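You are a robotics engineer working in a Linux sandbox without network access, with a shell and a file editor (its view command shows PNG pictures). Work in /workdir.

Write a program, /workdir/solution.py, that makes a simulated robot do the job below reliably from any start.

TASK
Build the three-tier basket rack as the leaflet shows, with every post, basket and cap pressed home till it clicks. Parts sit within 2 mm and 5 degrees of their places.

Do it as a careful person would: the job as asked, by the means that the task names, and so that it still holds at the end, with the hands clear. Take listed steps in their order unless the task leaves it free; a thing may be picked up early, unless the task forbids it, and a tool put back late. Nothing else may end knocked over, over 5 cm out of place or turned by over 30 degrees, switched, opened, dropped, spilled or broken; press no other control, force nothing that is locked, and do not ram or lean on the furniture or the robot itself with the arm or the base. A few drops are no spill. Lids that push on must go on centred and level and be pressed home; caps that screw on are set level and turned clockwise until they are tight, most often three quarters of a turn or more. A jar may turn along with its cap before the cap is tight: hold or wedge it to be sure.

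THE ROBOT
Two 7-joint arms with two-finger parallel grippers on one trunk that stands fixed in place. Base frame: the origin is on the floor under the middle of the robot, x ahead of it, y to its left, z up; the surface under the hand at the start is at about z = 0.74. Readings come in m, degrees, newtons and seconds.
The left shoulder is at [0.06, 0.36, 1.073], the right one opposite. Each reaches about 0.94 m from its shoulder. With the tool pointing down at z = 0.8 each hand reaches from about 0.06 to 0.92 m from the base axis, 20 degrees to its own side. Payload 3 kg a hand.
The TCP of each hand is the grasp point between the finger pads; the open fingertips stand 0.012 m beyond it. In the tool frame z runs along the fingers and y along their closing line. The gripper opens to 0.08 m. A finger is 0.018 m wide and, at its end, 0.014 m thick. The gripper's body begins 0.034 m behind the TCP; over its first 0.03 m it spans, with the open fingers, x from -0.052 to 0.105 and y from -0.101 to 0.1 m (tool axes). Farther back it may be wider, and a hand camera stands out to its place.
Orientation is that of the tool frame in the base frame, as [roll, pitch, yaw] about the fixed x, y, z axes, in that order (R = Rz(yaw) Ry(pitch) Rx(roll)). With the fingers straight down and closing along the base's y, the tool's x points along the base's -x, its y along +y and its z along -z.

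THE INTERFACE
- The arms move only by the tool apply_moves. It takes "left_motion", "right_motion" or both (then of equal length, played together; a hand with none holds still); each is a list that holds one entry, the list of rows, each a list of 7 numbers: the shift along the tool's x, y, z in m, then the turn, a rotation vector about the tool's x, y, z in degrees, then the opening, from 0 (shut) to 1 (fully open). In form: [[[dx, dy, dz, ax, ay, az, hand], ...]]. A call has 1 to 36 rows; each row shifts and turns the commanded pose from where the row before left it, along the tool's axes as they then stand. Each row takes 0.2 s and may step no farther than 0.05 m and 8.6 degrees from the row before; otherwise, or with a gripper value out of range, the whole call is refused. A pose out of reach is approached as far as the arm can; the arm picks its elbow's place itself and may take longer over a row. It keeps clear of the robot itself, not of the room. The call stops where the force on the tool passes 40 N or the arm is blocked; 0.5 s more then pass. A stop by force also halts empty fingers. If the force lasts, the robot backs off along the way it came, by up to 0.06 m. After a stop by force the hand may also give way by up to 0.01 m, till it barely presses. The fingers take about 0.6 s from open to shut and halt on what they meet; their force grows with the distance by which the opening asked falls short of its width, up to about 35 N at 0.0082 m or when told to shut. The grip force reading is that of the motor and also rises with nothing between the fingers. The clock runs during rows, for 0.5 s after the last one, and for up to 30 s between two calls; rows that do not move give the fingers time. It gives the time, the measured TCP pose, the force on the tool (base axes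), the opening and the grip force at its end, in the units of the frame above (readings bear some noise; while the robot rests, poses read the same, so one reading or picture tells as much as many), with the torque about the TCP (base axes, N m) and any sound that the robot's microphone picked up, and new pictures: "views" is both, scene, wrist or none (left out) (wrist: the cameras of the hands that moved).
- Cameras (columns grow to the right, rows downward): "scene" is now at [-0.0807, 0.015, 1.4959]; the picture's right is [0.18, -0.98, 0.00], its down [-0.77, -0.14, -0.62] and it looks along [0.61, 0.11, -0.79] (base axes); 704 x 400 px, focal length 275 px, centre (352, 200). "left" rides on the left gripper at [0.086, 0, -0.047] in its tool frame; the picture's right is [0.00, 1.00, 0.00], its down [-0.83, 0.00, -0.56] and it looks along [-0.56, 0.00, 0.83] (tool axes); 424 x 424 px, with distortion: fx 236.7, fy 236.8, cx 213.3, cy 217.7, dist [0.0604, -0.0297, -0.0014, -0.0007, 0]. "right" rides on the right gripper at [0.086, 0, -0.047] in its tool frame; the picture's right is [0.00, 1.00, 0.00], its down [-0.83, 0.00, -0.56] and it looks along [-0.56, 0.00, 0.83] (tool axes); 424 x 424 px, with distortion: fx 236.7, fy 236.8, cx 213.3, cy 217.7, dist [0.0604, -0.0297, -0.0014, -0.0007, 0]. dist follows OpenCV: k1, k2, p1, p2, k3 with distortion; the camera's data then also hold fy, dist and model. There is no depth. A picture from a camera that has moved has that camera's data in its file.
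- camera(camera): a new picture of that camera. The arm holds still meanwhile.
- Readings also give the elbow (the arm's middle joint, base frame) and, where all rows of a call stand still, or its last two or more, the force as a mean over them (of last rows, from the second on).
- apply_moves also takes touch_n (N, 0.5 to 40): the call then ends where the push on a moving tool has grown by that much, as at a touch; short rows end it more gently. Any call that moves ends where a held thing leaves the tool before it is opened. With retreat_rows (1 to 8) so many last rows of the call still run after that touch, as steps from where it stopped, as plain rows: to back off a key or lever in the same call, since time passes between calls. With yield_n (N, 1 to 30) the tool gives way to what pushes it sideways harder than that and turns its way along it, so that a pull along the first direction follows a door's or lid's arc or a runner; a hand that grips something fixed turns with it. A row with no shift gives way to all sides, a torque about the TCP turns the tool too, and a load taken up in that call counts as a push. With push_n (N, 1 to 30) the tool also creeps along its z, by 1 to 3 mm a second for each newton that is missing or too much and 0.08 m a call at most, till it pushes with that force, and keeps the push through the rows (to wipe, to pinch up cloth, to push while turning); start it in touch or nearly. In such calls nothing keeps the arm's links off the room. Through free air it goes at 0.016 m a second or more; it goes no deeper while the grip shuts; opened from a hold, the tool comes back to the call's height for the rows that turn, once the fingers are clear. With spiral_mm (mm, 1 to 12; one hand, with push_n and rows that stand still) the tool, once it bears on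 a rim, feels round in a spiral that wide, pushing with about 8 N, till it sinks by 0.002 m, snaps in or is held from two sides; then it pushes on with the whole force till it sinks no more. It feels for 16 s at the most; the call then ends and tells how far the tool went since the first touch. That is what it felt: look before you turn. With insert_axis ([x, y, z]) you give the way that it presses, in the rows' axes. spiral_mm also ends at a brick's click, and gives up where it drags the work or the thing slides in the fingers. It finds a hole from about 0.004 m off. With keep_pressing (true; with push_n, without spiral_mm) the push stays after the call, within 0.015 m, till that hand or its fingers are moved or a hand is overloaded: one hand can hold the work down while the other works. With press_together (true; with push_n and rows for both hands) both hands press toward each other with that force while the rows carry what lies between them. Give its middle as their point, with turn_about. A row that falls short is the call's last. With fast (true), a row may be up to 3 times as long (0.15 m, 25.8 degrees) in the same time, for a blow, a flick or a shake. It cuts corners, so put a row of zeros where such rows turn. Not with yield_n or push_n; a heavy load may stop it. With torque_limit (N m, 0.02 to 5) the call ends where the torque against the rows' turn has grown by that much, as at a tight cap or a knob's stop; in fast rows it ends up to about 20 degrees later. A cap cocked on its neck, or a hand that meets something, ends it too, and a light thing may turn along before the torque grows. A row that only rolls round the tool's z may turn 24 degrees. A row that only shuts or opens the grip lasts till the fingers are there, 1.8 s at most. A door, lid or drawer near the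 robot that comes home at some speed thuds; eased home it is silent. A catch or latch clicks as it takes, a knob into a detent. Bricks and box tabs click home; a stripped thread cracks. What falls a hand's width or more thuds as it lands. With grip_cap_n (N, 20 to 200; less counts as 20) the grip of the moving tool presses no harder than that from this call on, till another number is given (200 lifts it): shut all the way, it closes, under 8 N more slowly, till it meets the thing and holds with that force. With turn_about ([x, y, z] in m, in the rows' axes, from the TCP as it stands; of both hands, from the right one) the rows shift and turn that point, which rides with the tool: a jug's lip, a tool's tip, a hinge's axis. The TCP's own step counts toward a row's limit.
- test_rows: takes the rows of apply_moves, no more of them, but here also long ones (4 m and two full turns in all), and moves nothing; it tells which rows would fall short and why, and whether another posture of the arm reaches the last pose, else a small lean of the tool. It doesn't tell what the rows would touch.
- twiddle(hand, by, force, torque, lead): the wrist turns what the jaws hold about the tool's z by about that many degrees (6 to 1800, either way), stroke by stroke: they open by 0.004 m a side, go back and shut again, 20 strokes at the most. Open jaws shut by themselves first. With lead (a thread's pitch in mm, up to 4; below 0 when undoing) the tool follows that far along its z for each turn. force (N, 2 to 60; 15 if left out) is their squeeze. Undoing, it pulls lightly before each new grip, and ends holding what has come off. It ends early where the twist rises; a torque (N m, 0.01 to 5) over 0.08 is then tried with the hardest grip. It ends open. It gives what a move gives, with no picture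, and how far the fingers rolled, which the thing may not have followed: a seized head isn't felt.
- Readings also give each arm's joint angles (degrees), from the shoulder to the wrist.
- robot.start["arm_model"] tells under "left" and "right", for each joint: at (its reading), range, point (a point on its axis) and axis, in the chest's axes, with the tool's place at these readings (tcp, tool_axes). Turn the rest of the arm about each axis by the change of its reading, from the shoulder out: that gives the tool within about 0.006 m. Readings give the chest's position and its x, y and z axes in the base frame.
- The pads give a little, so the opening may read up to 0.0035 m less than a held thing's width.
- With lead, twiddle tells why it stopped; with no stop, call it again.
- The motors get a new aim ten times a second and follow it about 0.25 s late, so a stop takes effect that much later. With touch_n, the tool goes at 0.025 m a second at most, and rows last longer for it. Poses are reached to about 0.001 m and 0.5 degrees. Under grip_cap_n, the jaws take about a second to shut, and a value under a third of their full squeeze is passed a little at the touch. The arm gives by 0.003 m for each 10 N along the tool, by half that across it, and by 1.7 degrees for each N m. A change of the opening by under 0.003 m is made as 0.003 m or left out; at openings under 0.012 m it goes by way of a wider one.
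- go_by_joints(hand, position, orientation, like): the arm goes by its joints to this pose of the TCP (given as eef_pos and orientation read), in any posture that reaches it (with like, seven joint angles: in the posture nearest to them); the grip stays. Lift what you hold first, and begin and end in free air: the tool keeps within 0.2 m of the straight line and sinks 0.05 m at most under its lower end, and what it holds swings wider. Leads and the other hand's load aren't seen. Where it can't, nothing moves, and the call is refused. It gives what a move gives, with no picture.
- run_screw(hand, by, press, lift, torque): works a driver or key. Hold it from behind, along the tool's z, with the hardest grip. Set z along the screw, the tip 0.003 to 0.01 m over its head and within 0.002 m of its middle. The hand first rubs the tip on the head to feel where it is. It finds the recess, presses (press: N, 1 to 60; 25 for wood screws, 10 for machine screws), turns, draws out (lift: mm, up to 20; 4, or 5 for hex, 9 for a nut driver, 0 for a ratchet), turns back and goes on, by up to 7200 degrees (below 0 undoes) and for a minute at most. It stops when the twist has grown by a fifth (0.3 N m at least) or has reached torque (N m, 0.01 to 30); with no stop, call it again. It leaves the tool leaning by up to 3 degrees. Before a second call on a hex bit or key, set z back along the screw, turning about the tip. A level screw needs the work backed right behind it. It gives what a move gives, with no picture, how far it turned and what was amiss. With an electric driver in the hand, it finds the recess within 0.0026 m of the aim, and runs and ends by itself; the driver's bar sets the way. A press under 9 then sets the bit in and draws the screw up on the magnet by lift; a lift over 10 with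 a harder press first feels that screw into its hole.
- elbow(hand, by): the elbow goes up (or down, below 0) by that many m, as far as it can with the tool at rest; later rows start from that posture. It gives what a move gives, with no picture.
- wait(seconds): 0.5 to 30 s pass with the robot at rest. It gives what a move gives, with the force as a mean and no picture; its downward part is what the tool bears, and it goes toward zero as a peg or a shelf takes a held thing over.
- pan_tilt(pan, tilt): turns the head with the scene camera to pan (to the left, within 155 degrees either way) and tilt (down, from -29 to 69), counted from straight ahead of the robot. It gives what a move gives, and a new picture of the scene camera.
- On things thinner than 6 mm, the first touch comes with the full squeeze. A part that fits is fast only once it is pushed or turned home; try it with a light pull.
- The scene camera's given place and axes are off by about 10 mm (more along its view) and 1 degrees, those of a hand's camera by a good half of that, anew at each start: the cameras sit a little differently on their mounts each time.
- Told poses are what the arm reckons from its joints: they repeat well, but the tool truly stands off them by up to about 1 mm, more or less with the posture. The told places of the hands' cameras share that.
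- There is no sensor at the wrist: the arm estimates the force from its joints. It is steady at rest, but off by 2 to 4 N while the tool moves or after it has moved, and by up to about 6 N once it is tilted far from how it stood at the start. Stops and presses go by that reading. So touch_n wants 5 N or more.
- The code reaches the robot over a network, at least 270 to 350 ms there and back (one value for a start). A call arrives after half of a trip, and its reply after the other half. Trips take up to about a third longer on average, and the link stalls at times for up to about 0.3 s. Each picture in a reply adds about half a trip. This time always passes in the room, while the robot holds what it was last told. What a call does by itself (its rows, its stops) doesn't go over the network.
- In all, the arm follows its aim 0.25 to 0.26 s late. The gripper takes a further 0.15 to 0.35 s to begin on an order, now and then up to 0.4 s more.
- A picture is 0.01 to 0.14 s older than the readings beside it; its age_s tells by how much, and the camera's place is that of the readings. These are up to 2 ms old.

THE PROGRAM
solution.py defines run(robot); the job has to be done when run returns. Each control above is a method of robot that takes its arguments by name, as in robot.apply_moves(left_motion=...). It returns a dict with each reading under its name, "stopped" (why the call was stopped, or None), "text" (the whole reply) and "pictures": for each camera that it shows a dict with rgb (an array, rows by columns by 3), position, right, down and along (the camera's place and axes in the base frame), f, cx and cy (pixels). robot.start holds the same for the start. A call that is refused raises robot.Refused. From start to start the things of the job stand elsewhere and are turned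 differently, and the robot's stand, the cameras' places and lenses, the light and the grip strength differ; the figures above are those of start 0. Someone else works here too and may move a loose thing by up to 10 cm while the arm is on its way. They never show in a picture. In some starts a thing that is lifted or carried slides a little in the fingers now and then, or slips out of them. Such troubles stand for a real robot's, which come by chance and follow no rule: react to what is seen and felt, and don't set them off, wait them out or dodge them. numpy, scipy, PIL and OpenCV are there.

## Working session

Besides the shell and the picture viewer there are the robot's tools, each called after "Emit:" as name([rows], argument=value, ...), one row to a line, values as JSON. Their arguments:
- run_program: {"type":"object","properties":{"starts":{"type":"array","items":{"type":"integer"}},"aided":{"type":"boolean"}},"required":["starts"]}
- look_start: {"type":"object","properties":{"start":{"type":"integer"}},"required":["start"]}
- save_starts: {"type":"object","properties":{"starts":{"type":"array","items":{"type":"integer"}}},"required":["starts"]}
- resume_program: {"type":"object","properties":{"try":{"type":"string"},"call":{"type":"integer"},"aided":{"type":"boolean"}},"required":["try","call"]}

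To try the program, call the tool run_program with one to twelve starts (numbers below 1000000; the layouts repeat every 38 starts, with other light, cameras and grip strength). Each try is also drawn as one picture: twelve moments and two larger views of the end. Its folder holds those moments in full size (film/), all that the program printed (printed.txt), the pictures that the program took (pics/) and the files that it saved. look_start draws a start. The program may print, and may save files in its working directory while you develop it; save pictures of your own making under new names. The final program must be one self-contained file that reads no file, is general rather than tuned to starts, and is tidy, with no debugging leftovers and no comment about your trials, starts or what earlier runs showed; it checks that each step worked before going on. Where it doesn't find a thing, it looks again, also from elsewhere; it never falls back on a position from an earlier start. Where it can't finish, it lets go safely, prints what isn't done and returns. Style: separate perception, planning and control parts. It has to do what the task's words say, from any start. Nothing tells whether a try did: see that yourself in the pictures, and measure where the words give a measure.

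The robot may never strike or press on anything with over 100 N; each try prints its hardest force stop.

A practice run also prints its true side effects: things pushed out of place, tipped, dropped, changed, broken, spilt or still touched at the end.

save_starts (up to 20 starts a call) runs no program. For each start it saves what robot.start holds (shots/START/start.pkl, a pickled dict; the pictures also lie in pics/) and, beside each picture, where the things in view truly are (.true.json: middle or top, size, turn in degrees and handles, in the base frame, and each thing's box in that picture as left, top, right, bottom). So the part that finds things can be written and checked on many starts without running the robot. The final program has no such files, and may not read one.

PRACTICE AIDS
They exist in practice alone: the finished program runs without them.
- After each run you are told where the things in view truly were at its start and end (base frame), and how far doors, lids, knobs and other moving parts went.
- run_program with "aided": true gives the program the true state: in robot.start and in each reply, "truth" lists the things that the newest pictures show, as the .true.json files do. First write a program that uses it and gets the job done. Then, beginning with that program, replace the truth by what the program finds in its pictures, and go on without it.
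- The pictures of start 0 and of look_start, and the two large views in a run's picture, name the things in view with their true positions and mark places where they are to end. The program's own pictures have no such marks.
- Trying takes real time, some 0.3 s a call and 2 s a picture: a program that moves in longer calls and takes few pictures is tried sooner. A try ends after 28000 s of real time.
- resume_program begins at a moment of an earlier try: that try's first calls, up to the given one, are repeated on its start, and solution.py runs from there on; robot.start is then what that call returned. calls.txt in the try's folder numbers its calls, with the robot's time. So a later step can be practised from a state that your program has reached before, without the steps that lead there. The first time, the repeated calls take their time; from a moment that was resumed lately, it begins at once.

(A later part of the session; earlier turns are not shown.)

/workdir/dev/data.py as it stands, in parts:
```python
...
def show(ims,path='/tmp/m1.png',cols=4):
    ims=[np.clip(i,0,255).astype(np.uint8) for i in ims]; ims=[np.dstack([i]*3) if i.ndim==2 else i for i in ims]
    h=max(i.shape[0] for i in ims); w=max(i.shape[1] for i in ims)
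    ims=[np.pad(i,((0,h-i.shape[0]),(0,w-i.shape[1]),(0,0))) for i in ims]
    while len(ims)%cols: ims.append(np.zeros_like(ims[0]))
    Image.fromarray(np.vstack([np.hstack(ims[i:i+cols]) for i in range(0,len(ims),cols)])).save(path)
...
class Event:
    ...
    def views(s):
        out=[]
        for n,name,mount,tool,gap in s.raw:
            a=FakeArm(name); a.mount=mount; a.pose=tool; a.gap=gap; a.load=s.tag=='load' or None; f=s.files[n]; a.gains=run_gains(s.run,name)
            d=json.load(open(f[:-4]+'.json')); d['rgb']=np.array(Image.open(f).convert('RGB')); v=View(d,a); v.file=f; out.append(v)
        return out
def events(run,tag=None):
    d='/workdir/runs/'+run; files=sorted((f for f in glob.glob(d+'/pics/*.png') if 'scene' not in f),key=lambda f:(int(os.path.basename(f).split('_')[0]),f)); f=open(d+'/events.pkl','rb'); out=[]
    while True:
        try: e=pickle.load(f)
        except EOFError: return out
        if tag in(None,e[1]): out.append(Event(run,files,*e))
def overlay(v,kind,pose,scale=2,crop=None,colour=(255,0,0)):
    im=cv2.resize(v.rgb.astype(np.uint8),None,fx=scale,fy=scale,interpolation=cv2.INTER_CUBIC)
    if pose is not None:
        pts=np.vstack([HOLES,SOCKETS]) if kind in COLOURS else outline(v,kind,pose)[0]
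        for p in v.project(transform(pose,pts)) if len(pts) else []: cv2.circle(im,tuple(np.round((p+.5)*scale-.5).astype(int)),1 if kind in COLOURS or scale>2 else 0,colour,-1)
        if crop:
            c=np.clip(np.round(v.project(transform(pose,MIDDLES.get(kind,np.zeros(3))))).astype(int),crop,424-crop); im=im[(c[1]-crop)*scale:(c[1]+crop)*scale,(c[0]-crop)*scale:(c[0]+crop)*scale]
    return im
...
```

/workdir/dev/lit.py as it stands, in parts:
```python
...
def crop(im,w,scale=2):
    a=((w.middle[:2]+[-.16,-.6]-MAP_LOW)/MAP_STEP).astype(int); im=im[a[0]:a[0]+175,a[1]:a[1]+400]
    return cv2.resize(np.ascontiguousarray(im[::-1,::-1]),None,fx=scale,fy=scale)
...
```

```bash
cd /workdir/runs; ls 044_start236/film | head -20; grep -v "poke\|press\|heard\|  off \|elbow\|SHORT\|stops so far\|cap fits" 044_start236/log.txt | awk '($1>740 && $1<812) || ($1>1090 && $1<1230)' | cut -c1-190; grep "spot \[" 044_start236/log.txt | head -5; cd ../dev; cat src/20_reach.py
```

```text
00_0s.png
01_49s.png
02_88s.png
03_147s.png
04_204s.png
05_317s.png
06_439s.png
07_637s.png
08_746s.png
09_926s.png
10_1083s.png
11_1336s.png
  741    follow cap 0.76 (628.7 -396.7 761.5 | -100.3 69.9 -75.2)
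  741    locate cap (628.7 -396.6 761.6 | -100.2 69.8 -75.6) -> (628.7 -396.7 761.5 | -100.3 69.9 -75.2)
  748    grip cap 0.0201 [1.2, 0.6, -0.5]
  750    slide 0.0
  750    held 0.98 (16.9 0.0 2.2 | 0.0 -86.4 0.0) -> (16.9 1.2 2.2 | 0.0 -86.3 -0.0)
  750 put aside right (634.6 -396.0 759.2 | -90.0 90.0 -60.0) [30. -4.  0.]
  757    down at (-0.7 0.4 -1.2 | -0.0 0.1 -0.1)
  772    spot [ 0.645 -0.389  0.749] ('cap', '(636.5 -395.5 760.4 | -88.8 50.0 -54.9)')
  772 pick cap (636.5 -395.5 760.4 | -88.8 50.0 -54.9)
  772    grasp right set down 19.0 [34.  0.  0.] 0.192
  776    follow cap 0.86 (636.4 -395.5 759.8 | -88.8 50.0 -55.0)
  776    locate cap (636.5 -395.5 760.4 | -88.8 50.0 -54.9) -> (636.4 -395.5 759.8 | -88.8 50.0 -55.0)
  782    grip cap 0.0205 [0.7, 1.7, -0.1]
  784    slide -0.0
  784    held 0.82 (16.8 0.0 3.4 | 180.0 -89.1 180.0) -> (13.1 1.0 6.3 | -178.4 -79.3 178.4)
  784 put aside right (634.6 -396.0 759.2 | 90.0 89.7 119.9) [30. 11.  0.]
  792    down at (0.3 0.2 0.4 | -0.0 -0.0 0.1)
  806    spot [ 0.645 -0.39   0.749] ('cap', '(627.9 -400.9 755.9 | -55.8 46.4 -28.5)')
  806 pick cap (627.9 -400.9 755.9 | -55.8 46.4 -28.5)
  806    grasp right set down 10.73 [35. 44.  0.] 0.064
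  811    STOP stopped in row 11 (right hand): the arm was blocked (forearm on something outside); the commanded pose is now the measured one (683.6 -362.1 863.1 | -179.8 -43.7 -144.8) 0.0363
  811 TROUBLE the right arm met something on its way
 1091    spot [ 0.639 -0.393  0.749] ('cap', '(627.7 -400.6 755.9 | -55.4 46.2 -28.1)')
 1091 stock {'post': 0, 'cap': 1, 'divider': 2, 'blue': 0, 'pink': 0, 'yellow': 0}
 1091 pick cap (627.7 -400.6 755.9 | -55.4 46.2 -28.1)
 1091    grasp right set down 10.73 [35. 44. -0.] 0.065
 1095    STOP stopped in row 12 (right hand): the arm was blocked (forearm on something outside); the commanded pose is now the measured one (682.3 -361.6 828.8 | 179.4 -43.7 -144.5) 0.036
 1095 TROUBLE the right arm met something on its way
 1134    posts [0.03, 0.03, 0.09, 0.14, 0.16, 0.07, 0.06, 0.06, 0.2, 0.18]
 1134    spots [0.99, 0.31, 0.31]
 1134 survey {'post': 0, 'cap': 0, 'divider': 2, 'blue': 0, 'pink': 0, 'yellow': 0} table 0.7395 edge 0.399
 1146    spot [ 0.639 -0.396  0.749] ('cap', '(627.9 -400.6 755.4 | -53.7 45.7 -27.0)')
 1146 stock {'post': 0, 'cap': 1, 'divider': 2, 'blue': 0, 'pink': 0, 'yellow': 0}
 1146 pick cap (627.9 -400.6 755.4 | -53.7 45.7 -27.0)
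 1146    grasp right set down 10.73 [35. 44.  0.] 0.064
 1150    follow cap 0.9 (627.7 -400.9 755.8 | -53.6 45.9 -27.4)
 1150    locate cap (627.9 -400.6 755.4 | -53.7 45.7 -27.0) -> (627.7 -400.9 755.8 | -53.6 45.9 -27.4)
 1157    grip cap 0.0205 [0.9, 0.5, -2.0]
 1158    slide -1.0
 1158    held 0.8 (5.6 0.0 19.7 | 180.0 -21.7 180.0) -> (3.8 0.7 19.7 | 180.0 -21.7 -180.0)
 1158 put aside right (660.0 -390.0 748.5 | -0.0 -0.0 60.0) [ 60. -22.   0.]
 1173    down at (-0.0 -0.3 -1.2 | -0.0 -0.1 0.2)
 1177 pick cap (660.0 -390.5 748.6 | 0.1 -0.1 59.8)
 1177    grasp right fit 0.06 [0. 0. 0.] 0.184
 1182    follow cap 0.87 (659.9 -392.3 748.6 | -0.0 -0.3 59.8)
 1182    locate cap (660.0 -390.5 748.6 | 0.1 -0.1 59.8) -> (659.9 -392.3 748.6 | -0.0 -0.3 59.8)
 1189    grip cap 0.0205 [0.5, 0.5, 0.0]
 1191 fit cap right
 1197    slide -1.0
 1197    held 0.98 (-0.0 0.0 23.0 | 180.0 0.2 180.0) -> (-1.6 1.4 23.0 | -180.0 0.4 -180.0)
 1197    rack (637.1 -62.1 926.7 | 0.0 0.0 90.5)
 1210 pick divider (468.0 -366.0 748.5 | 0.0 0.0 92.0)
 1213    locate divider (468.0 -366.0 748.5 | 0.0 0.0 92.0) -> (465.0 -358.5 748.6 | -0.3 0.1 92.8)
 1213    grasp right fit 0.22 [93.  0.  0.] 0.141
 1219    follow 0.99 (463.1 -358.6 748.6 | -0.2 0.1 92.6)
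 1219    locate divider (465.0 -358.5 748.6 | -0.3 0.1 92.8) -> (463.1 -358.6 748.6 | -0.2 0.1 92.6)
 1226    grip divider 0.002 [1.0, 1.6, -0.6]
 1227 fit divider right
  123    spot [0.432 0.255 0.74 ] ('cap', '(432.3 255.7 740.2 | 0.2 -0.2 -0.0)')
  133    spot [0.474 0.192 0.749] ('cap', '(470.7 193.9 749.4 | -0.0 -0.4 0.0)')
  147    spot [ 0.522 -0.552  0.74 ] ('cap', '(524.4 -565.0 751.1 | -88.9 -10.0 5.1)')
  159    spot [ 0.51  -0.078  0.74 ] ('cap', '(508.4 -76.3 740.7 | 0.0 -0.8 -0.0)')
  738    spot [ 0.646 -0.39   0.749] ('cap', '(628.7 -396.6 761.6 | -100.2 69.8 -75.6)')
# ======================================================================================
# Planning
# ======================================================================================

SHORTEST_STRETCH, LONGEST_STRETCH = 0.185, 0.705
EASY_STRETCH = 0.23             # nearer to the shoulder than this, the elbow has to swing aside
WORK_WIDTH = 0.55               # the hands stay this near the middle between the boards
HOVER = 0.07                    # how far short of a grasp the last look is taken
PEEK_HEIGHT = 0.05              # at this height over its home a basket's floor clears the posts
PEEK_SHIFT = 0.155              # and this far to the side, all of it does
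CARRY_HEIGHT = 0.065            # the least height of a carried part over the table
CLIMB = 0.06                    # the most that a route rises in each of its steps
MOST_ACROSS = 0.23              # how far past the middle an arm may work
CAP_ROOM = 0.09                 # a cap nearer than this to the rack is hard to pick up
SHIFT_HEIGHT = 0.035            # how high a basket is lifted to be moved out of the way
SHIFT_COST = 8
FAR_AWAY = np.array([5.0, 0, 0])
SETTING_LEANS = (-26, 49)       # how far the tool can lean with its fingers at the table
CAP_SLACK = 19                  # a cap that is let go at this tilt still rights itself

# Where the tool's point is put: below a post's top, and above the other parts' own frames.
POST_GRIP, CAP_GRIP, STEM_GRIP, DIVIDER_GRIP, RIM_GRIP = 0.012, 0.0235, 0.004, 0.040, 0.0425
WIDTHS = {'post': 0.0162, 'cap': 0.0205, 'stem': 0.0132, 'divider': 0.0015, 'rim': 0.014}
STANDARD_HOLDS = {kind: inverse(tool_pose(height * UP)) for kind, height in
                  (('post', POST_LENGTH - POST_GRIP), ('cap', CAP_GRIP), ('divider', DIVIDER_GRIP))}


def wrist_middle(arm, pose):
    """The tool yaw at which the wrist's last joint is in the middle of its range."""
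    x, y = pose[:2, 3] - SHOULDERS[arm][:2]
    return np.degrees(np.arctan2(y, x)) - 45 * SIDES[arm]


def wrist_angles(arm, pose):
    """Yaw, lean and roll, with the yaw counted the way round that the wrist can turn."""
    angles = tool_angles(pose)
    middle = wrist_middle(arm, pose) if np.hypot(*angles[1:]) < 60 else 0.0
    angles[0] = middle + wrap(angles[0] - middle)
    return angles


def stretch(arm, pose):
    """The distance from the shoulder to the wrist."""
    along = pose[:3, 2]
    wrist = pose[:3, 3] - 0.207 * along - SHOULDERS[arm]
    return np.linalg.norm(wrist - 0.088 * unit(wrist - along * (wrist @ along)))


def elbow_swing(arm, pose, elbow):
    """How far the elbow stands outward of the upright plane through shoulder and wrist."""
    wrist = transform(pose, (0, 0, -0.207)) - SHOULDERS[arm]
    return SIDES[arm] * unit(np.cross(UP, wrist)) @ (elbow - SHOULDERS[arm])


def reach_margin(arm, pose):
    """How much farther the arm could go at this pose; negative where it cannot get there."""
    distance = stretch(arm, pose)
    spare_turn = 150 - abs(wrap(tool_angles(pose)[0] - wrist_middle(arm, pose)))
    from_other_arm = np.hypot(*(pose[:2, 3] - 0.207 * pose[:2, 2] - SHOULDERS[arm][:2] * [1, -1])) - 0.26
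    return min(LONGEST_STRETCH - distance, distance - SHORTEST_STRETCH, spare_turn * 0.003, from_other_arm)


def within_reach(arm, pose, *reached):
    """The pose, moved level toward or away from the shoulder as far as the arm demands.

    The arm is taken to manage whatever stretch it has at the poses in `reached`.
    """
    known = [stretch(arm, other) for other in reached]
    shortest, longest = min([EASY_STRETCH, *known]) - 0.002, max([LONGEST_STRETCH, *known]) + 0.002
    for _ in range(4):
        distance = stretch(arm, pose)
        excess = distance - np.clip(distance, shortest, longest)
        pose = shifted(pose, excess * unit((SHOULDERS[arm] - pose[:3, 3]) * [1, 1, 0]))
    return pose
```

View /workdir/runs/044_start236/film.png

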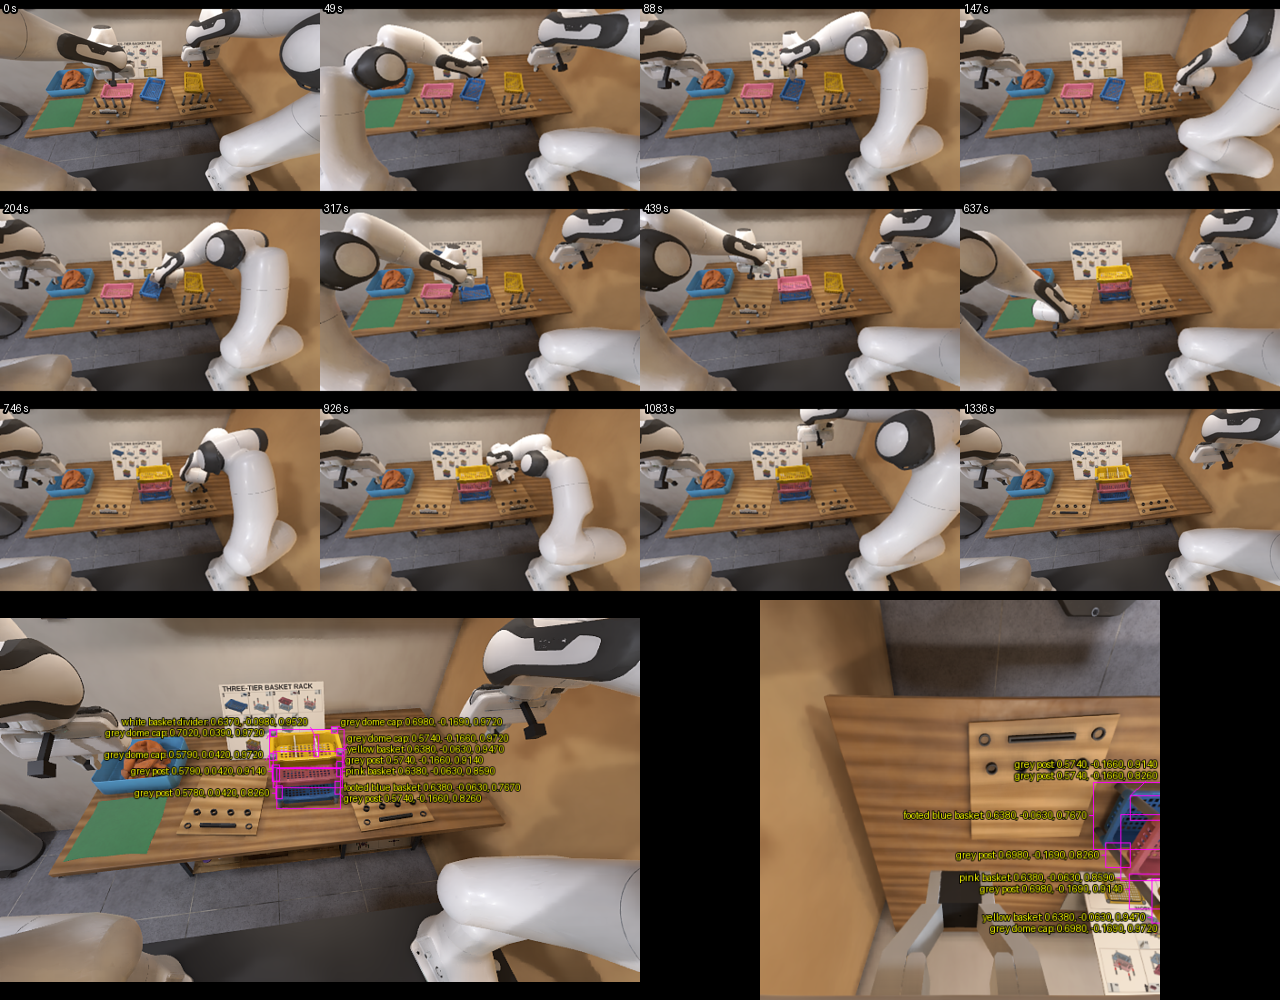

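```bash
cd /workdir/runs; python3 -c "
from PIL import Image
im=Image.open('044_start236/film/09_926s.png'); print(im.size); w,h=im.size; im.crop((w*.35,0,w*.85,h*.6)).resize((int(w*1.5),int(h*1.8)),Image.LANCZOS).save('/tmp/m1.png')"; grep " rack (" 044_start236/log.txt | tail -9; grep -n "92[0-9]\." 044_start236/calls.txt | cut -c1-200 | head -12; grep " off \| elbow" 044_start236/log.txt | tail -12
```

```text
(640, 400)
  518    rack (638.1 -70.7 838.5 | 0.0 0.0 89.8)
  556    rack (638.1 -70.0 838.3 | 0.0 0.0 89.7)
  574    rack (638.8 -69.7 928.1 | 0.0 0.0 89.7)
  605    rack (638.8 -69.0 926.5 | 0.0 0.0 89.7)
  644    rack (640.0 -70.8 926.2 | 0.0 0.0 89.5)
  677    rack (640.7 -71.5 926.3 | 0.0 0.0 89.9)
 1197    rack (637.1 -62.1 926.7 | 0.0 0.0 90.5)
 1234    rack (636.4 -60.4 926.7 | 0.0 0.0 89.7)
 1297    rack (637.5 -62.0 926.1 | 0.0 0.0 89.1)
599:599 921.3 s apply_moves
600:600 921.6 s camera
601:601 922.7 s test_rows
602:602 926.0 s apply_moves
603:603 926.3 s test_rows
604:604 928.1 s apply_moves
605:605 928.5 s test_rows
  818    elbow right 0.12 -> 0.07 [  2. -32. -21.]
  820    elbow right 0.07 -> 0.03 [-12. -30.  -9.]
  877    off 0 2.4 0.2 (420.0 -509.5 1119.5 | 180.0 0.0 180.0) [-22.0, -30.1, -0.2, 141.1, -0.1, 69.0, -21.9]
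  962    off 0 2.1 0.3 (446.0 -129.5 1119.5 | 180.0 -10.0 180.0) [-11.1, -16.7, 36.0, 124.0, 14.0, 79.6, 19.5]
  978    elbow right 0.06 -> 0.03 [-18.  22.  14.]
 1036    elbow right 0.06 -> 0.02 [-12.  22.   8.]
 1046    off 0 2.3 0.2 (420.0 -509.5 1119.5 | 180.0 0.0 180.0) [-17.5, -30.1, -4.1, 141.0, -2.1, 69.2, -20.2]
 1079    off 0 2.1 0.1 (666.0 -199.5 1119.5 | 180.0 0.0 180.0) [0.0, 13.0, 16.3, 95.1, -3.7, 72.5, 17.0]
 1164    elbow right 0.07 -> 0.05 [-19.  33.  19.]
 1166    elbow right 0.05 -> 0.01 [-2. 31.  0.]
 1170    elbow right 0.06 -> 0.03 [-23.  35.  18.]
 1273    elbow right 0.08 -> 0.05 [ -6. -31. -15.]
```

View /tmp/m1.png

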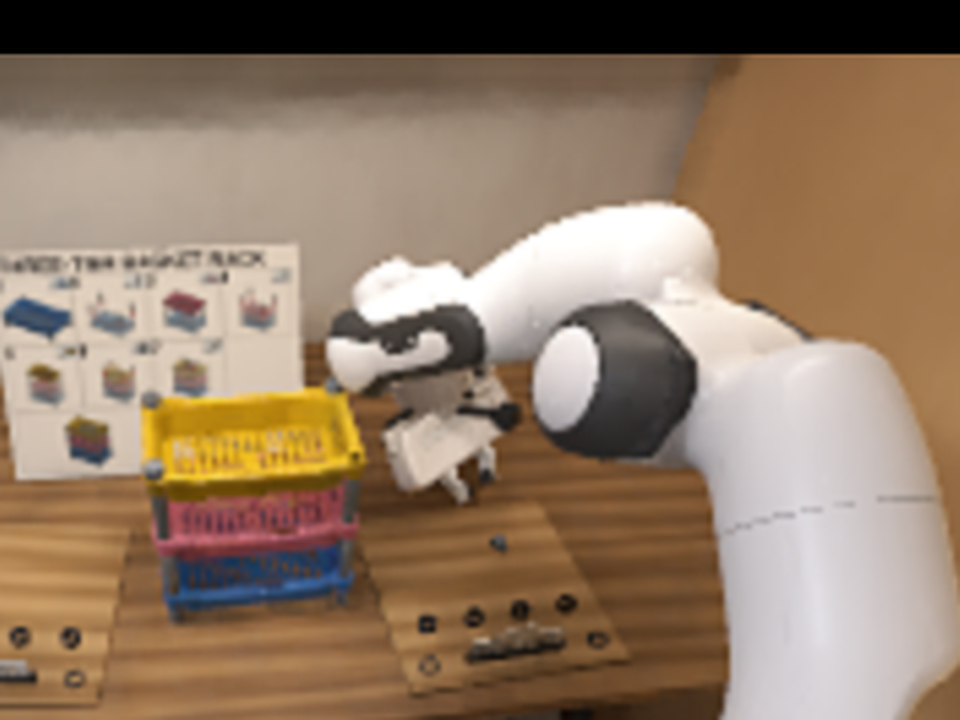

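```bash
cd /workdir/runs; grep -l "leant" */log.txt | while read f; do echo $f $(grep "leant" $f | head -2 | cut -c1-75); done; cd ../dev; cat > /tmp/a.py <<'EOF'
from data import *
ims=[]
for e in events('044_start245','locate'):
    if e.result is None and len(ims)<4:
        v=e.views[0]; ims+=[cv2.resize(v.rgb.astype(np.uint8),(480,480)),overlay(v,'cap',e.part.pose,6,40)]
e=[e for e in events('044_start245','spot')][3]
for v in e.views: ims+=[cv2.resize(v.rgb.astype(np.uint8),(480,480)),overlay(v,'cap',e.result.pose,6,40)]
show(ims,cols=4)
EOF
./py -W ignore /tmp/a.py; sed -n 130,292p src/12_parts.py
```

```text
020_start0/log.txt 263 TEXT ['the right forearm leant on something, up to 45 N', 'hardest 267 TEXT ['the right forearm leant on something, up to 72 N', 'hardest
034_start76/log.txt 132 TEXT ['the right forearm leant on something, up to 26 N', 'stops s 135 TEXT ['the right forearm leant on something, up to 82 N', 'hardest
035_start2/log.txt 624 TEXT ['the left wrist leant on something, up to 17 N'] 625 TEXT ['the left wrist leant on something, up to 10 N']
036_start133/log.txt 1321 TEXT ['the left forearm leant on something, up to 6 N'] 1323 TEXT ['the left forearm leant on something, up to 47 N', 'hardest
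039_start158/log.txt 712 TEXT ['the left forearm leant on something, up to 6 N']
044_start236/log.txt 811 TEXT ['the right forearm leant on something, up to 24 N', 'stops s 813 TEXT ['the right forearm leant on something, up to 7 N', 'stops so
    return None


def sight_divider(views, guess):
    """The exact pose of a divider that stands near the guess, or None."""
    _, pose = max((best_shift(views, 'divider', guess @ frame(rotvec=np.radians(turn) * UP),
                              0.012, 0.0015, lowest=0.018) for turn in range(-6, 7, 3)),
                  key=first)
    pose, share = fit_outline(views, 'divider', pose, (0.003, 0.003, 0.0005, 2, 0.5, 3), lowest=0.018)
    return pose if share > 0.32 else None


def resting_axes():
    """The directions that the axis of a cap at rest can have."""
    tilts, turns = np.radians([69, 90, 134]), np.radians(np.arange(0, 360, 20))
    return [UP, -UP] + [np.array([np.sin(t) * np.cos(a), np.sin(t) * np.sin(a), np.cos(t)])
                        for t in tilts for a in turns]


def centred(kind, middle, axis):
    return axis_frame(middle, axis) @ frame(-MIDDLES[kind])


def end_for_end(post):
    return post @ frame(POST_LENGTH * UP, (np.pi, 0, 0))


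def fit_cap(views, spot, surfaces_at):
    """The best fit of a cap that rests on one of the surfaces near the spot: (quality, pose)."""
    level, tilted = [], []
    for surface in surfaces_at(spot, 0.02):
        upright = frame(np.r_[spot[:2], surface])
        middle = transform(best_shift(views, 'cap', upright, 0.018, 0.0015)[1], MIDDLES['cap'])
        for shape, axis in [('cap in ring', UP), ('cap top', UP)] + [('cap', axis) for axis in resting_axes()]:
            choice = (*best_shift(views, shape, centred(shape, middle, axis), 0.004, 0.001), shape, surface)
            (level if abs(axis[2]) > 0.99 else tilted).append(choice)
    fits = []
    for _, pose, shape, surface in level + sorted(tilted, key=lambda choice: -choice[0])[:5]:
        turn = 1.5 if abs(pose[2, 2]) > 0.99 else 5
        pose, share = fit_outline(views, shape, pose, (0.001, 0.001, 0.001, turn, turn, 0.01), reaches=(3, 2))
        likelihood = 0.13 * (tilt_of(pose) < 15) - 0.3 * (shape == 'cap top') \
            - 0.3 * (surface not in surfaces_at(transform(pose, MIDDLES['cap']), 0.007))
        fits.append((share + contrast(views, shape, pose)[0] + likelihood, pose))
    log('   cap fits', [(round(float(q), 2), round(tilt_of(p)), round(float(p[2, 3]), 4)) for q, p in fits])  #DBG
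    global FITS; FITS = fits  #DBG
    return max(fits, key=first)


def fallen_poses(kind, spot):
    """The ways in which a dropped post or divider can come to rest with its middle over a spot."""
    if kind == 'post':
        tilts, turns, half_thickness = (90, 78, 102, 65, 115), range(0, 180, 6), POST_RADIUS
    else:
        tilts, turns, half_thickness = (90,), range(0, 360, 6), 0.001
    lying = [level_frame(spot + half_thickness * UP, turn) @ frame(rotvec=(np.radians(tilt), 0, 0))
             for tilt in tilts for turn in turns]
    return [shifted(pose @ frame(-MIDDLES[kind]), abs(pose[2, 2]) * MIDDLES[kind]) for pose in lying] + \
        [frame(spot)] * (kind == 'post')


def fit_fallen(views, kind, spot, surfaces):
    """The best fit of a dropped post or divider that covers the spot: (quality, pose)."""
    choices = []
    for surface in surfaces:
        for pose in fallen_poses(kind, np.r_[spot[:2], surface]):
            shifts = (spot - transform(pose, POINTS[kind])) * [1, 1, 0]
            scores = contrast(views, kind, pose, shifts, depths=(6,))
            choices.append((scores.max(), shifted(pose, shifts[scores.argmax()])))
    starts = [pose for _, pose in sorted(choices, key=lambda choice: -choice[0])[:4]]
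    if kind == 'post':
        starts += [end_for_end(pose) for pose in starts if tilt_of(pose) > 45]
    doubts = (0.004, 0.004, 0.004, 5, 5, 0.01 if kind == 'post' else 5)
    fits = [fit_outline(views, kind, pose, doubts, reaches=(8, 5, 3, 2, 2)) for pose in starts]
    fits = [(share + contrast(views, kind, pose)[0], pose) for pose, share in fits]
    log('   fallen fits', kind, [(round(float(q), 2), round(tilt_of(p)), round(np.degrees(np.arctan2(p[1, 2], p[0, 2])))) for q, p in fits])  #DBG
    return max(fits, key=first)


def follow(view, kind, pose):
    """The pose of a resting part after a small shift, or None if it is no longer there."""
    for shape, enough in [(kind, 0.4)] + [('cap top', 0.7)] * bool(kind == 'cap' and tilt_of(pose) < 15):
        _, start = best_shift([view], shape, pose, 0.006, 0.001)
        found, share = fit_outline([view], shape, start, (0.001, 0.001, 0.0004, 1, 1, 0.01), reaches=(3, 2))
        log('   follow', shape, round(share, 2), fmt(found))  #DBG
        if share > enough:
            return found
    return None


def move_grid(**reaches):
    """All moves (three shifts, three turns in degrees) within (reach, step) on the named axes."""
    ranges = [reaches.get(axis, (0, 1)) for axis in ('x', 'y', 'z', 'roll', 'pitch', 'yaw')]
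    return np.array(list(itertools.product(*(np.arange(-reach, reach + step / 2, step) for reach, step in ranges))))


def best_move(view, kind, pose, hinge, moves, doubts):
    """Of small moves in the frame `hinge`, the pose with the clearest outline."""
    anchors, normals = outline(view, kind, pose)
    if len(anchors) < 10:
        return pose
    turns = Rotation.from_rotvec(moves[:, 3:], degrees=True).as_matrix()
    points = transform(inverse(hinge) @ pose, anchors) @ turns.transpose(0, 2, 1) + moves[:, None, :3]
    pixels = view.project(transform(hinge, points))
    telling = (pixels * normals).sum(2).std(0) + 1e-6
    clearness = end_of_smooth(view, pixels, normals) @ telling / telling.sum()
    best = moves[np.argmax(clearness - 0.015 * np.log1p(((moves / doubts) ** 2).sum(1)))]
    return hinge @ frame(best[:3], np.radians(best[3:])) @ inverse(hinge) @ pose


def follow_divider(view, pose):
    """The pose of a divider that is seen edge on, after a small shift across it, or None."""
    doubts = np.array([0.0001, 0.001, 0.0001, 0.3, 0.05, 1])
    start = best_move(view, 'divider', pose, pose @ frame(MIDDLES['divider']),
                      move_grid(y=(0.006, 0.0005), yaw=(3, 0.5)), doubts)
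    pose, share = fit_outline([view], 'divider', start, doubts, lowest=0.018, reaches=(2, 2), sign=end_of_smooth)
    log('   follow', round(share, 2), fmt(pose))  #DBG
    return pose if share > 0.5 else None


def post_slide(view, held):
    """How far a post that hangs in the fingers has slid down, by the dark bore in its top."""
    shifts = move_grid(y=(0.004, 0.0005), z=(0.013, 0.0005))[:, :3] + 0.007 * UP
    bore = transform(held, rings([(0.0072, POST_LENGTH + 0.0007)], 32))
    pixels = view.project(transform(view.tool, bore + shifts[:, None]))
    outward = unit(pixels - pixels.mean(1, keepdims=True))
    light = np.log(view.light + 10)
    edge = sample_pixels(light, pixels + 1.2 * outward) - sample_pixels(light, pixels - 2 * outward)
    scores = np.clip(edge, -0.3, 0.3).mean(1)
    return shifts[scores.argmax(), 2] if scores.max() > 0.17 else 0.0


def cap_slide(view, held, hinge):
    """How far a cap has slid toward the fingertips, by its outline."""
    moves = move_grid(x=(0.003, 0.001), y=(0.004, 0.0005), z=(0.006, 0.001)) + [0, 0, 0.004, 0, 0, 0]
    pose = best_move(view, 'cap', view.tool @ held, hinge, moves, np.array([0.0005, 0.002, 0.002, 1, 1, 1]))
    return (inverse(view.tool) @ pose - held)[2, 3]


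def sight_held(view, kind, held):
    """A post's, cap's or divider's pose in the tool frame, starting from the expected one, or None.

    One picture hardly shows how deep the part hangs, so that is kept unless it has clearly slid.
    """
    hinge = view.tool @ frame((0, 0, 0.003))
    if kind == 'divider':
        doubts = np.array([0.0001, 0.0012, 0.0001, 0.5, 0.05, 0.4])
        searches = [move_grid(y=(0.003, 0.0004), roll=(1.5, 0.3)), move_grid(y=(0.001, 0.00025), yaw=(1.5, 0.3))]
    else:
        slide = cap_slide(view, held, hinge) if kind == 'cap' else post_slide(view, held) * (held[2, 2] < -0.9)
        log('   slide', round(slide * 1e3, 1))  #DBG
        held = shifted(held, slide * UP) if slide > 0.0027 else held
        doubts = np.array([0.001, 0.0012, 0.0001, 0.5, 0.8, 0.01])
        across = move_grid(y=(0.0048, 0.0004), roll=(1.5, 0.3))
        searches = [across, move_grid(x=(0.005, 0.0005), pitch=(10, 0.5)), across]
    expected = pose = view.tool @ held
    for moves in searches:
        pose = best_move(view, kind, pose, hinge, moves, doubts)
    prior = pose if difference(expected, pose)[0] > 0.004 else expected
    pose, share = fit_outline([view], kind, prior, doubts, pose, hinge, reaches=(2, 2, 1.5), sign=end_of_smooth)
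    log('   held', round(share, 2), fmt(held), '->', fmt(inverse(view.tool) @ pose))  #DBG
    return inverse(view.tool) @ pose if share > 0.4 else None
```

View /tmp/m1.png

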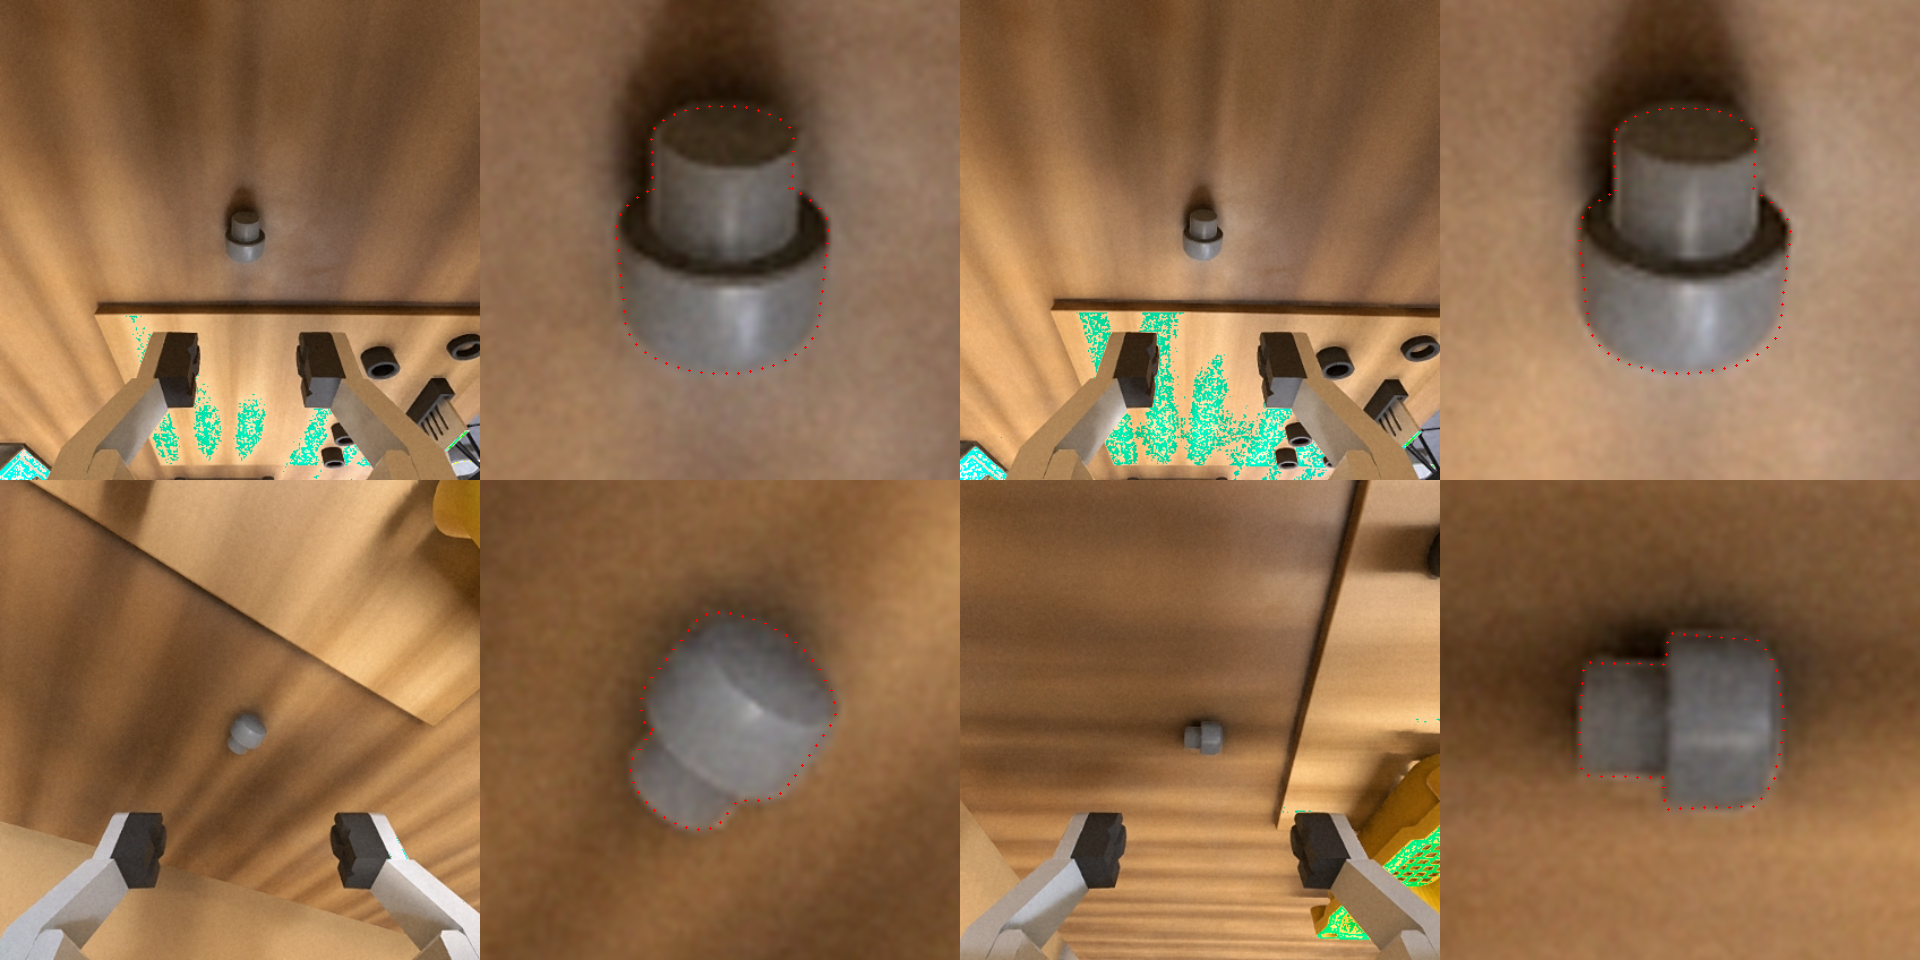

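```bash
cd /workdir/dev; sed -n 1,129p src/12_parts.py; grep -n "doubted" src/*.py | cut -c1-170; sed -n '/^def sight_loose/,/^def sight_load/p' src/13_survey.py
```

```text
# ======================================================================================
# Perception: posts, caps and dividers from close by
# ======================================================================================

def outline(view, kind, pose, lowest=-1.0):
    """Visible points of a part's silhouette in its own frame, and their normals in the picture.

    Points below the height `lowest` on the part are left out, as a holder may hide them.
    """
    hulls = []
    for body in BODIES[kind]:
        pixels = view.project(transform(pose, body))
        order = cv2.convexHull(pixels.astype(np.float32), returnPoints=False).ravel()
        sides = np.roll(pixels[order], -1, 0) - pixels[order]
        hulls.append((body[order], pixels[order], sides, unit(sides[:, ::-1] * [1, -1] + 1e-9)))
    anchors, normals = [], []
    for number, (corners, pixels, sides, outward) in enumerate(hulls):
        along = np.r_[0, np.cumsum(np.linalg.norm(sides, axis=1))]
        places = np.interp(np.linspace(0, along[-1], int(np.clip(along[-1] / 2, 8, 150)), endpoint=False),
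                           along, np.arange(len(along)))
        side, part = places.astype(int), (places % 1)[:, None]
        points = corners[side] * (1 - part) + np.roll(corners, -1, 0)[side] * part
        beside = view.project(transform(pose, points)) + 1.5 * outward[side]
        _, others, _, walls = hulls[1 - number]
        free = ((beside[:, None] - others) * walls).sum(2).max(1) > 0
        free &= (points[:, 2] >= lowest) & (sample_pixels(view.clear, beside) > 0.99)
        anchors.append(points[free])
        normals.append(outward[side][free])
    return np.vstack(anchors), np.vstack(normals)


def contrast(views, kind, pose, shifts=((0, 0, 0),), lowest=-1.0, depths=None):
    """How much greyer the silhouette is inside than outside, for each shift of the part."""
    scores, depths = [], depths or ((0.8, 1.6) if kind == 'divider' else (1.5, 3.0))
    for view in views:
        anchors, normals = outline(view, kind, pose, lowest)
        if len(anchors) > 10:
            pixels = view.project(transform(pose, anchors) + np.asarray(shifts)[:, None])
            scores.append(np.mean([sample_pixels(view.grey, pixels - depth * normals)
                                   - sample_pixels(view.grey, pixels + (depth + 0.5) * normals)
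                                   for depth in depths], axis=(0, 2)))
    return np.mean(scores, 0) if scores else np.zeros(len(shifts))


def best_shift(views, kind, pose, reach, step, lowest=-1.0):
    """The level shift of the pose that suits the pictures best, as (contrast, pose)."""
    shifts = plane_grid((-reach, -reach), (reach, reach), step).reshape(-1, 3)
    scores = contrast(views, kind, pose, shifts, lowest)
    return scores.max(), shifted(pose, shifts[scores.argmax()])


def change_across(view, pixels, step):
    """How much the colour differs between a step before and a step beyond each pixel."""
    return np.linalg.norm(sample_pixels(view.colour, pixels + step) - sample_pixels(view.colour, pixels - step), axis=-1)


def end_of_grey(view, pixels, normals):
    """How surely grey ends at these pixels: the sign of a part that rests on wood."""
    return np.maximum(sample_pixels(view.grey, pixels - 2 * normals) - sample_pixels(view.grey, pixels + 2 * normals), 0)


def end_of_smooth(view, pixels, normals):
    """How surely a smooth area ends at these pixels: the sign of a part against any background."""
    inside = change_across(view, pixels - 3.2 * normals, 0.7 * normals)
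    return ramp(change_across(view, pixels, normals) - 1.5 * inside, 0, 0.12)


def nearest_edges(view, pixels, normals, reach, sign):
    """Along each normal, the pixel of the sharpest edge that shows the sign, and how sure it is."""
    steps = np.arange(-reach, reach + 0.1, 0.5)
    lines = pixels[:, None] + steps[:, None] * normals[:, None]
    shown = sign(view, lines, normals[:, None])
    strength = (change_across(view, lines, 0.5 * normals[:, None]) * shown).astype(float) ** 4 + 1e-20
    peak = strength.argmax(1)
    strength *= np.abs(np.arange(len(steps)) - peak[:, None]) <= 3
    offsets = strength @ steps / strength.sum(1)
    return pixels + offsets[:, None] * normals, ramp(shown[np.arange(len(peak)), peak], 0.1, 0.5)


def fit_outline(views, kind, prior, doubts, start=None, hinge=None, lowest=-1.0, reaches=(4, 3, 2),
                sign=end_of_grey):
    """Draws a part's silhouette onto the edges in the pictures.

    `doubts` are the prior's standard deviations: three shifts, and three turns in degrees, in the
    frame `hinge` (the part's middle if left out). Returns the pose and the share of it that fits.
    """
    hinge = prior @ frame(MIDDLES[kind]) if hinge is None else hinge
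    scale = np.r_[doubts[:3], np.radians(doubts[3:])]

    def place(values):
        return hinge @ frame(*np.split(values[:6] * scale, 2)) @ inverse(hinge) @ prior

    offset = inverse(hinge) @ (prior if start is None else start) @ inverse(prior) @ hinge
    values = np.r_[np.r_[offset[:3, 3], Rotation.from_matrix(offset[:3, :3]).as_rotvec()] / scale, 0]
    for reach in reaches:
        pose, matches = place(values), []
        for view in views:
            anchors, normals = outline(view, kind, pose, lowest)
            if len(anchors) > 10:
                edges, sure = nearest_edges(view, view.project(transform(pose, anchors)), normals, reach, sign)
                matches.append((view, anchors, normals, edges, sure))
        if not matches:
            return pose, 0.0

        def misses(values):
            return np.concatenate([((view.project(transform(place(values), anchors)) - edges)
                                    * normals).sum(1) + 0.5 * values[6]
                                   for view, anchors, normals, edges, _ in matches])

        sure = np.concatenate([match[4] for match in matches])
        miss = misses(values)
        slopes = np.column_stack([misses(values + 0.01 * step) - miss for step in np.eye(7)]) / 0.01
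        change = np.zeros(7)
        for _ in range(6):
            weighted = slopes.T * (0.7 * sure / (1 + ((miss + slopes @ change) / (0.25 * reach)) ** 2))
            change = -np.linalg.solve(weighted @ slopes + np.eye(7), weighted @ miss + values)
        values = values + change
    return place(values), float(np.mean((np.abs(misses(values)) < 1.0) * (sure > 0.3)))


def sight_post(views, guess):
    """The exact pose of a post that stands near the guess, or None."""
    starts = [best_shift(views, 'post', guess, reach, 0.001, lowest=0.025) for reach in (0.003, 0.016)]
    for sign, enough in ((end_of_grey, 0.55), (end_of_smooth, 0.44)):
        fits = [fit_outline(views, 'post', start, (0.003, 0.003, 0.0003, 0.7, 0.7, 0.01), lowest=0.025, sign=sign)
                for score, start in starts if score > 0.25]
        pose, share = max(fits, key=lambda fit: fit[1], default=(None, 0.0))
        if share > enough:
            return pose
src/05_world.py:68:    doubted: list = field(default_factory=list)         # finds that a closer look did not bear out
src/13_survey.py:203:        doubted = np.array([part.middle for part in world.doubted if part.kind == kind]).reshape(-1, 3)
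src/13_survey.py:205:                and np.linalg.norm(doubted - part.middle, axis=1).min(initial=1.0) > 0.015
src/40_job.py:182:            self.world.doubted.append(part)
src/40_job.py:225:            world.doubted.clear()
src/40_job.py:277:                world.doubted.append(part)
def sight_loose(part, view):
    """The exact pose of a loose part from a view close to it, or None."""
    if part.kind in COLOURS:
        close = view.tool[2, 3] < part.pose[2, 3] + 0.06
        sighting = search_basket(view, part.kind, part.pose, faith=CLOSE_FAITH * close)
        return sighting and sighting.pose
    if part.kind == 'post' and tilt_of(part.pose) < 2.5:
        return sight_post([view], part.pose)
    if part.kind == 'divider' and tilt_of(part.pose) < 15:
        return follow_divider(view, part.pose) if part.inspected else sight_divider([view], part.pose)
    return follow(view, part.kind, part.pose)


def sight_rack(world, view, faith=8):
    """The pose of the rack's top basket as the view shows it, or None."""
    guess = at_height(world.rack, world.floor_height())
    sighting = search_basket(view, COLOURS[world.tiers - 1], guess, True, faith)
    highest = 0.01 + SPIGOTS['post'] * world.unpressed
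    return sighting.pose if sighting and -0.01 < sighting.pose[2, 3] - guess[2, 3] < highest else None


def at_known_height(view, pose, z):
    """A pose that was seen in the view, moved along the view's axis, where it is least sure."""
    along = view.camera[:3, 2]
    return shifted(pose, along * (z - pose[2, 3]) / along[2])


def sight_load(view, load):
```

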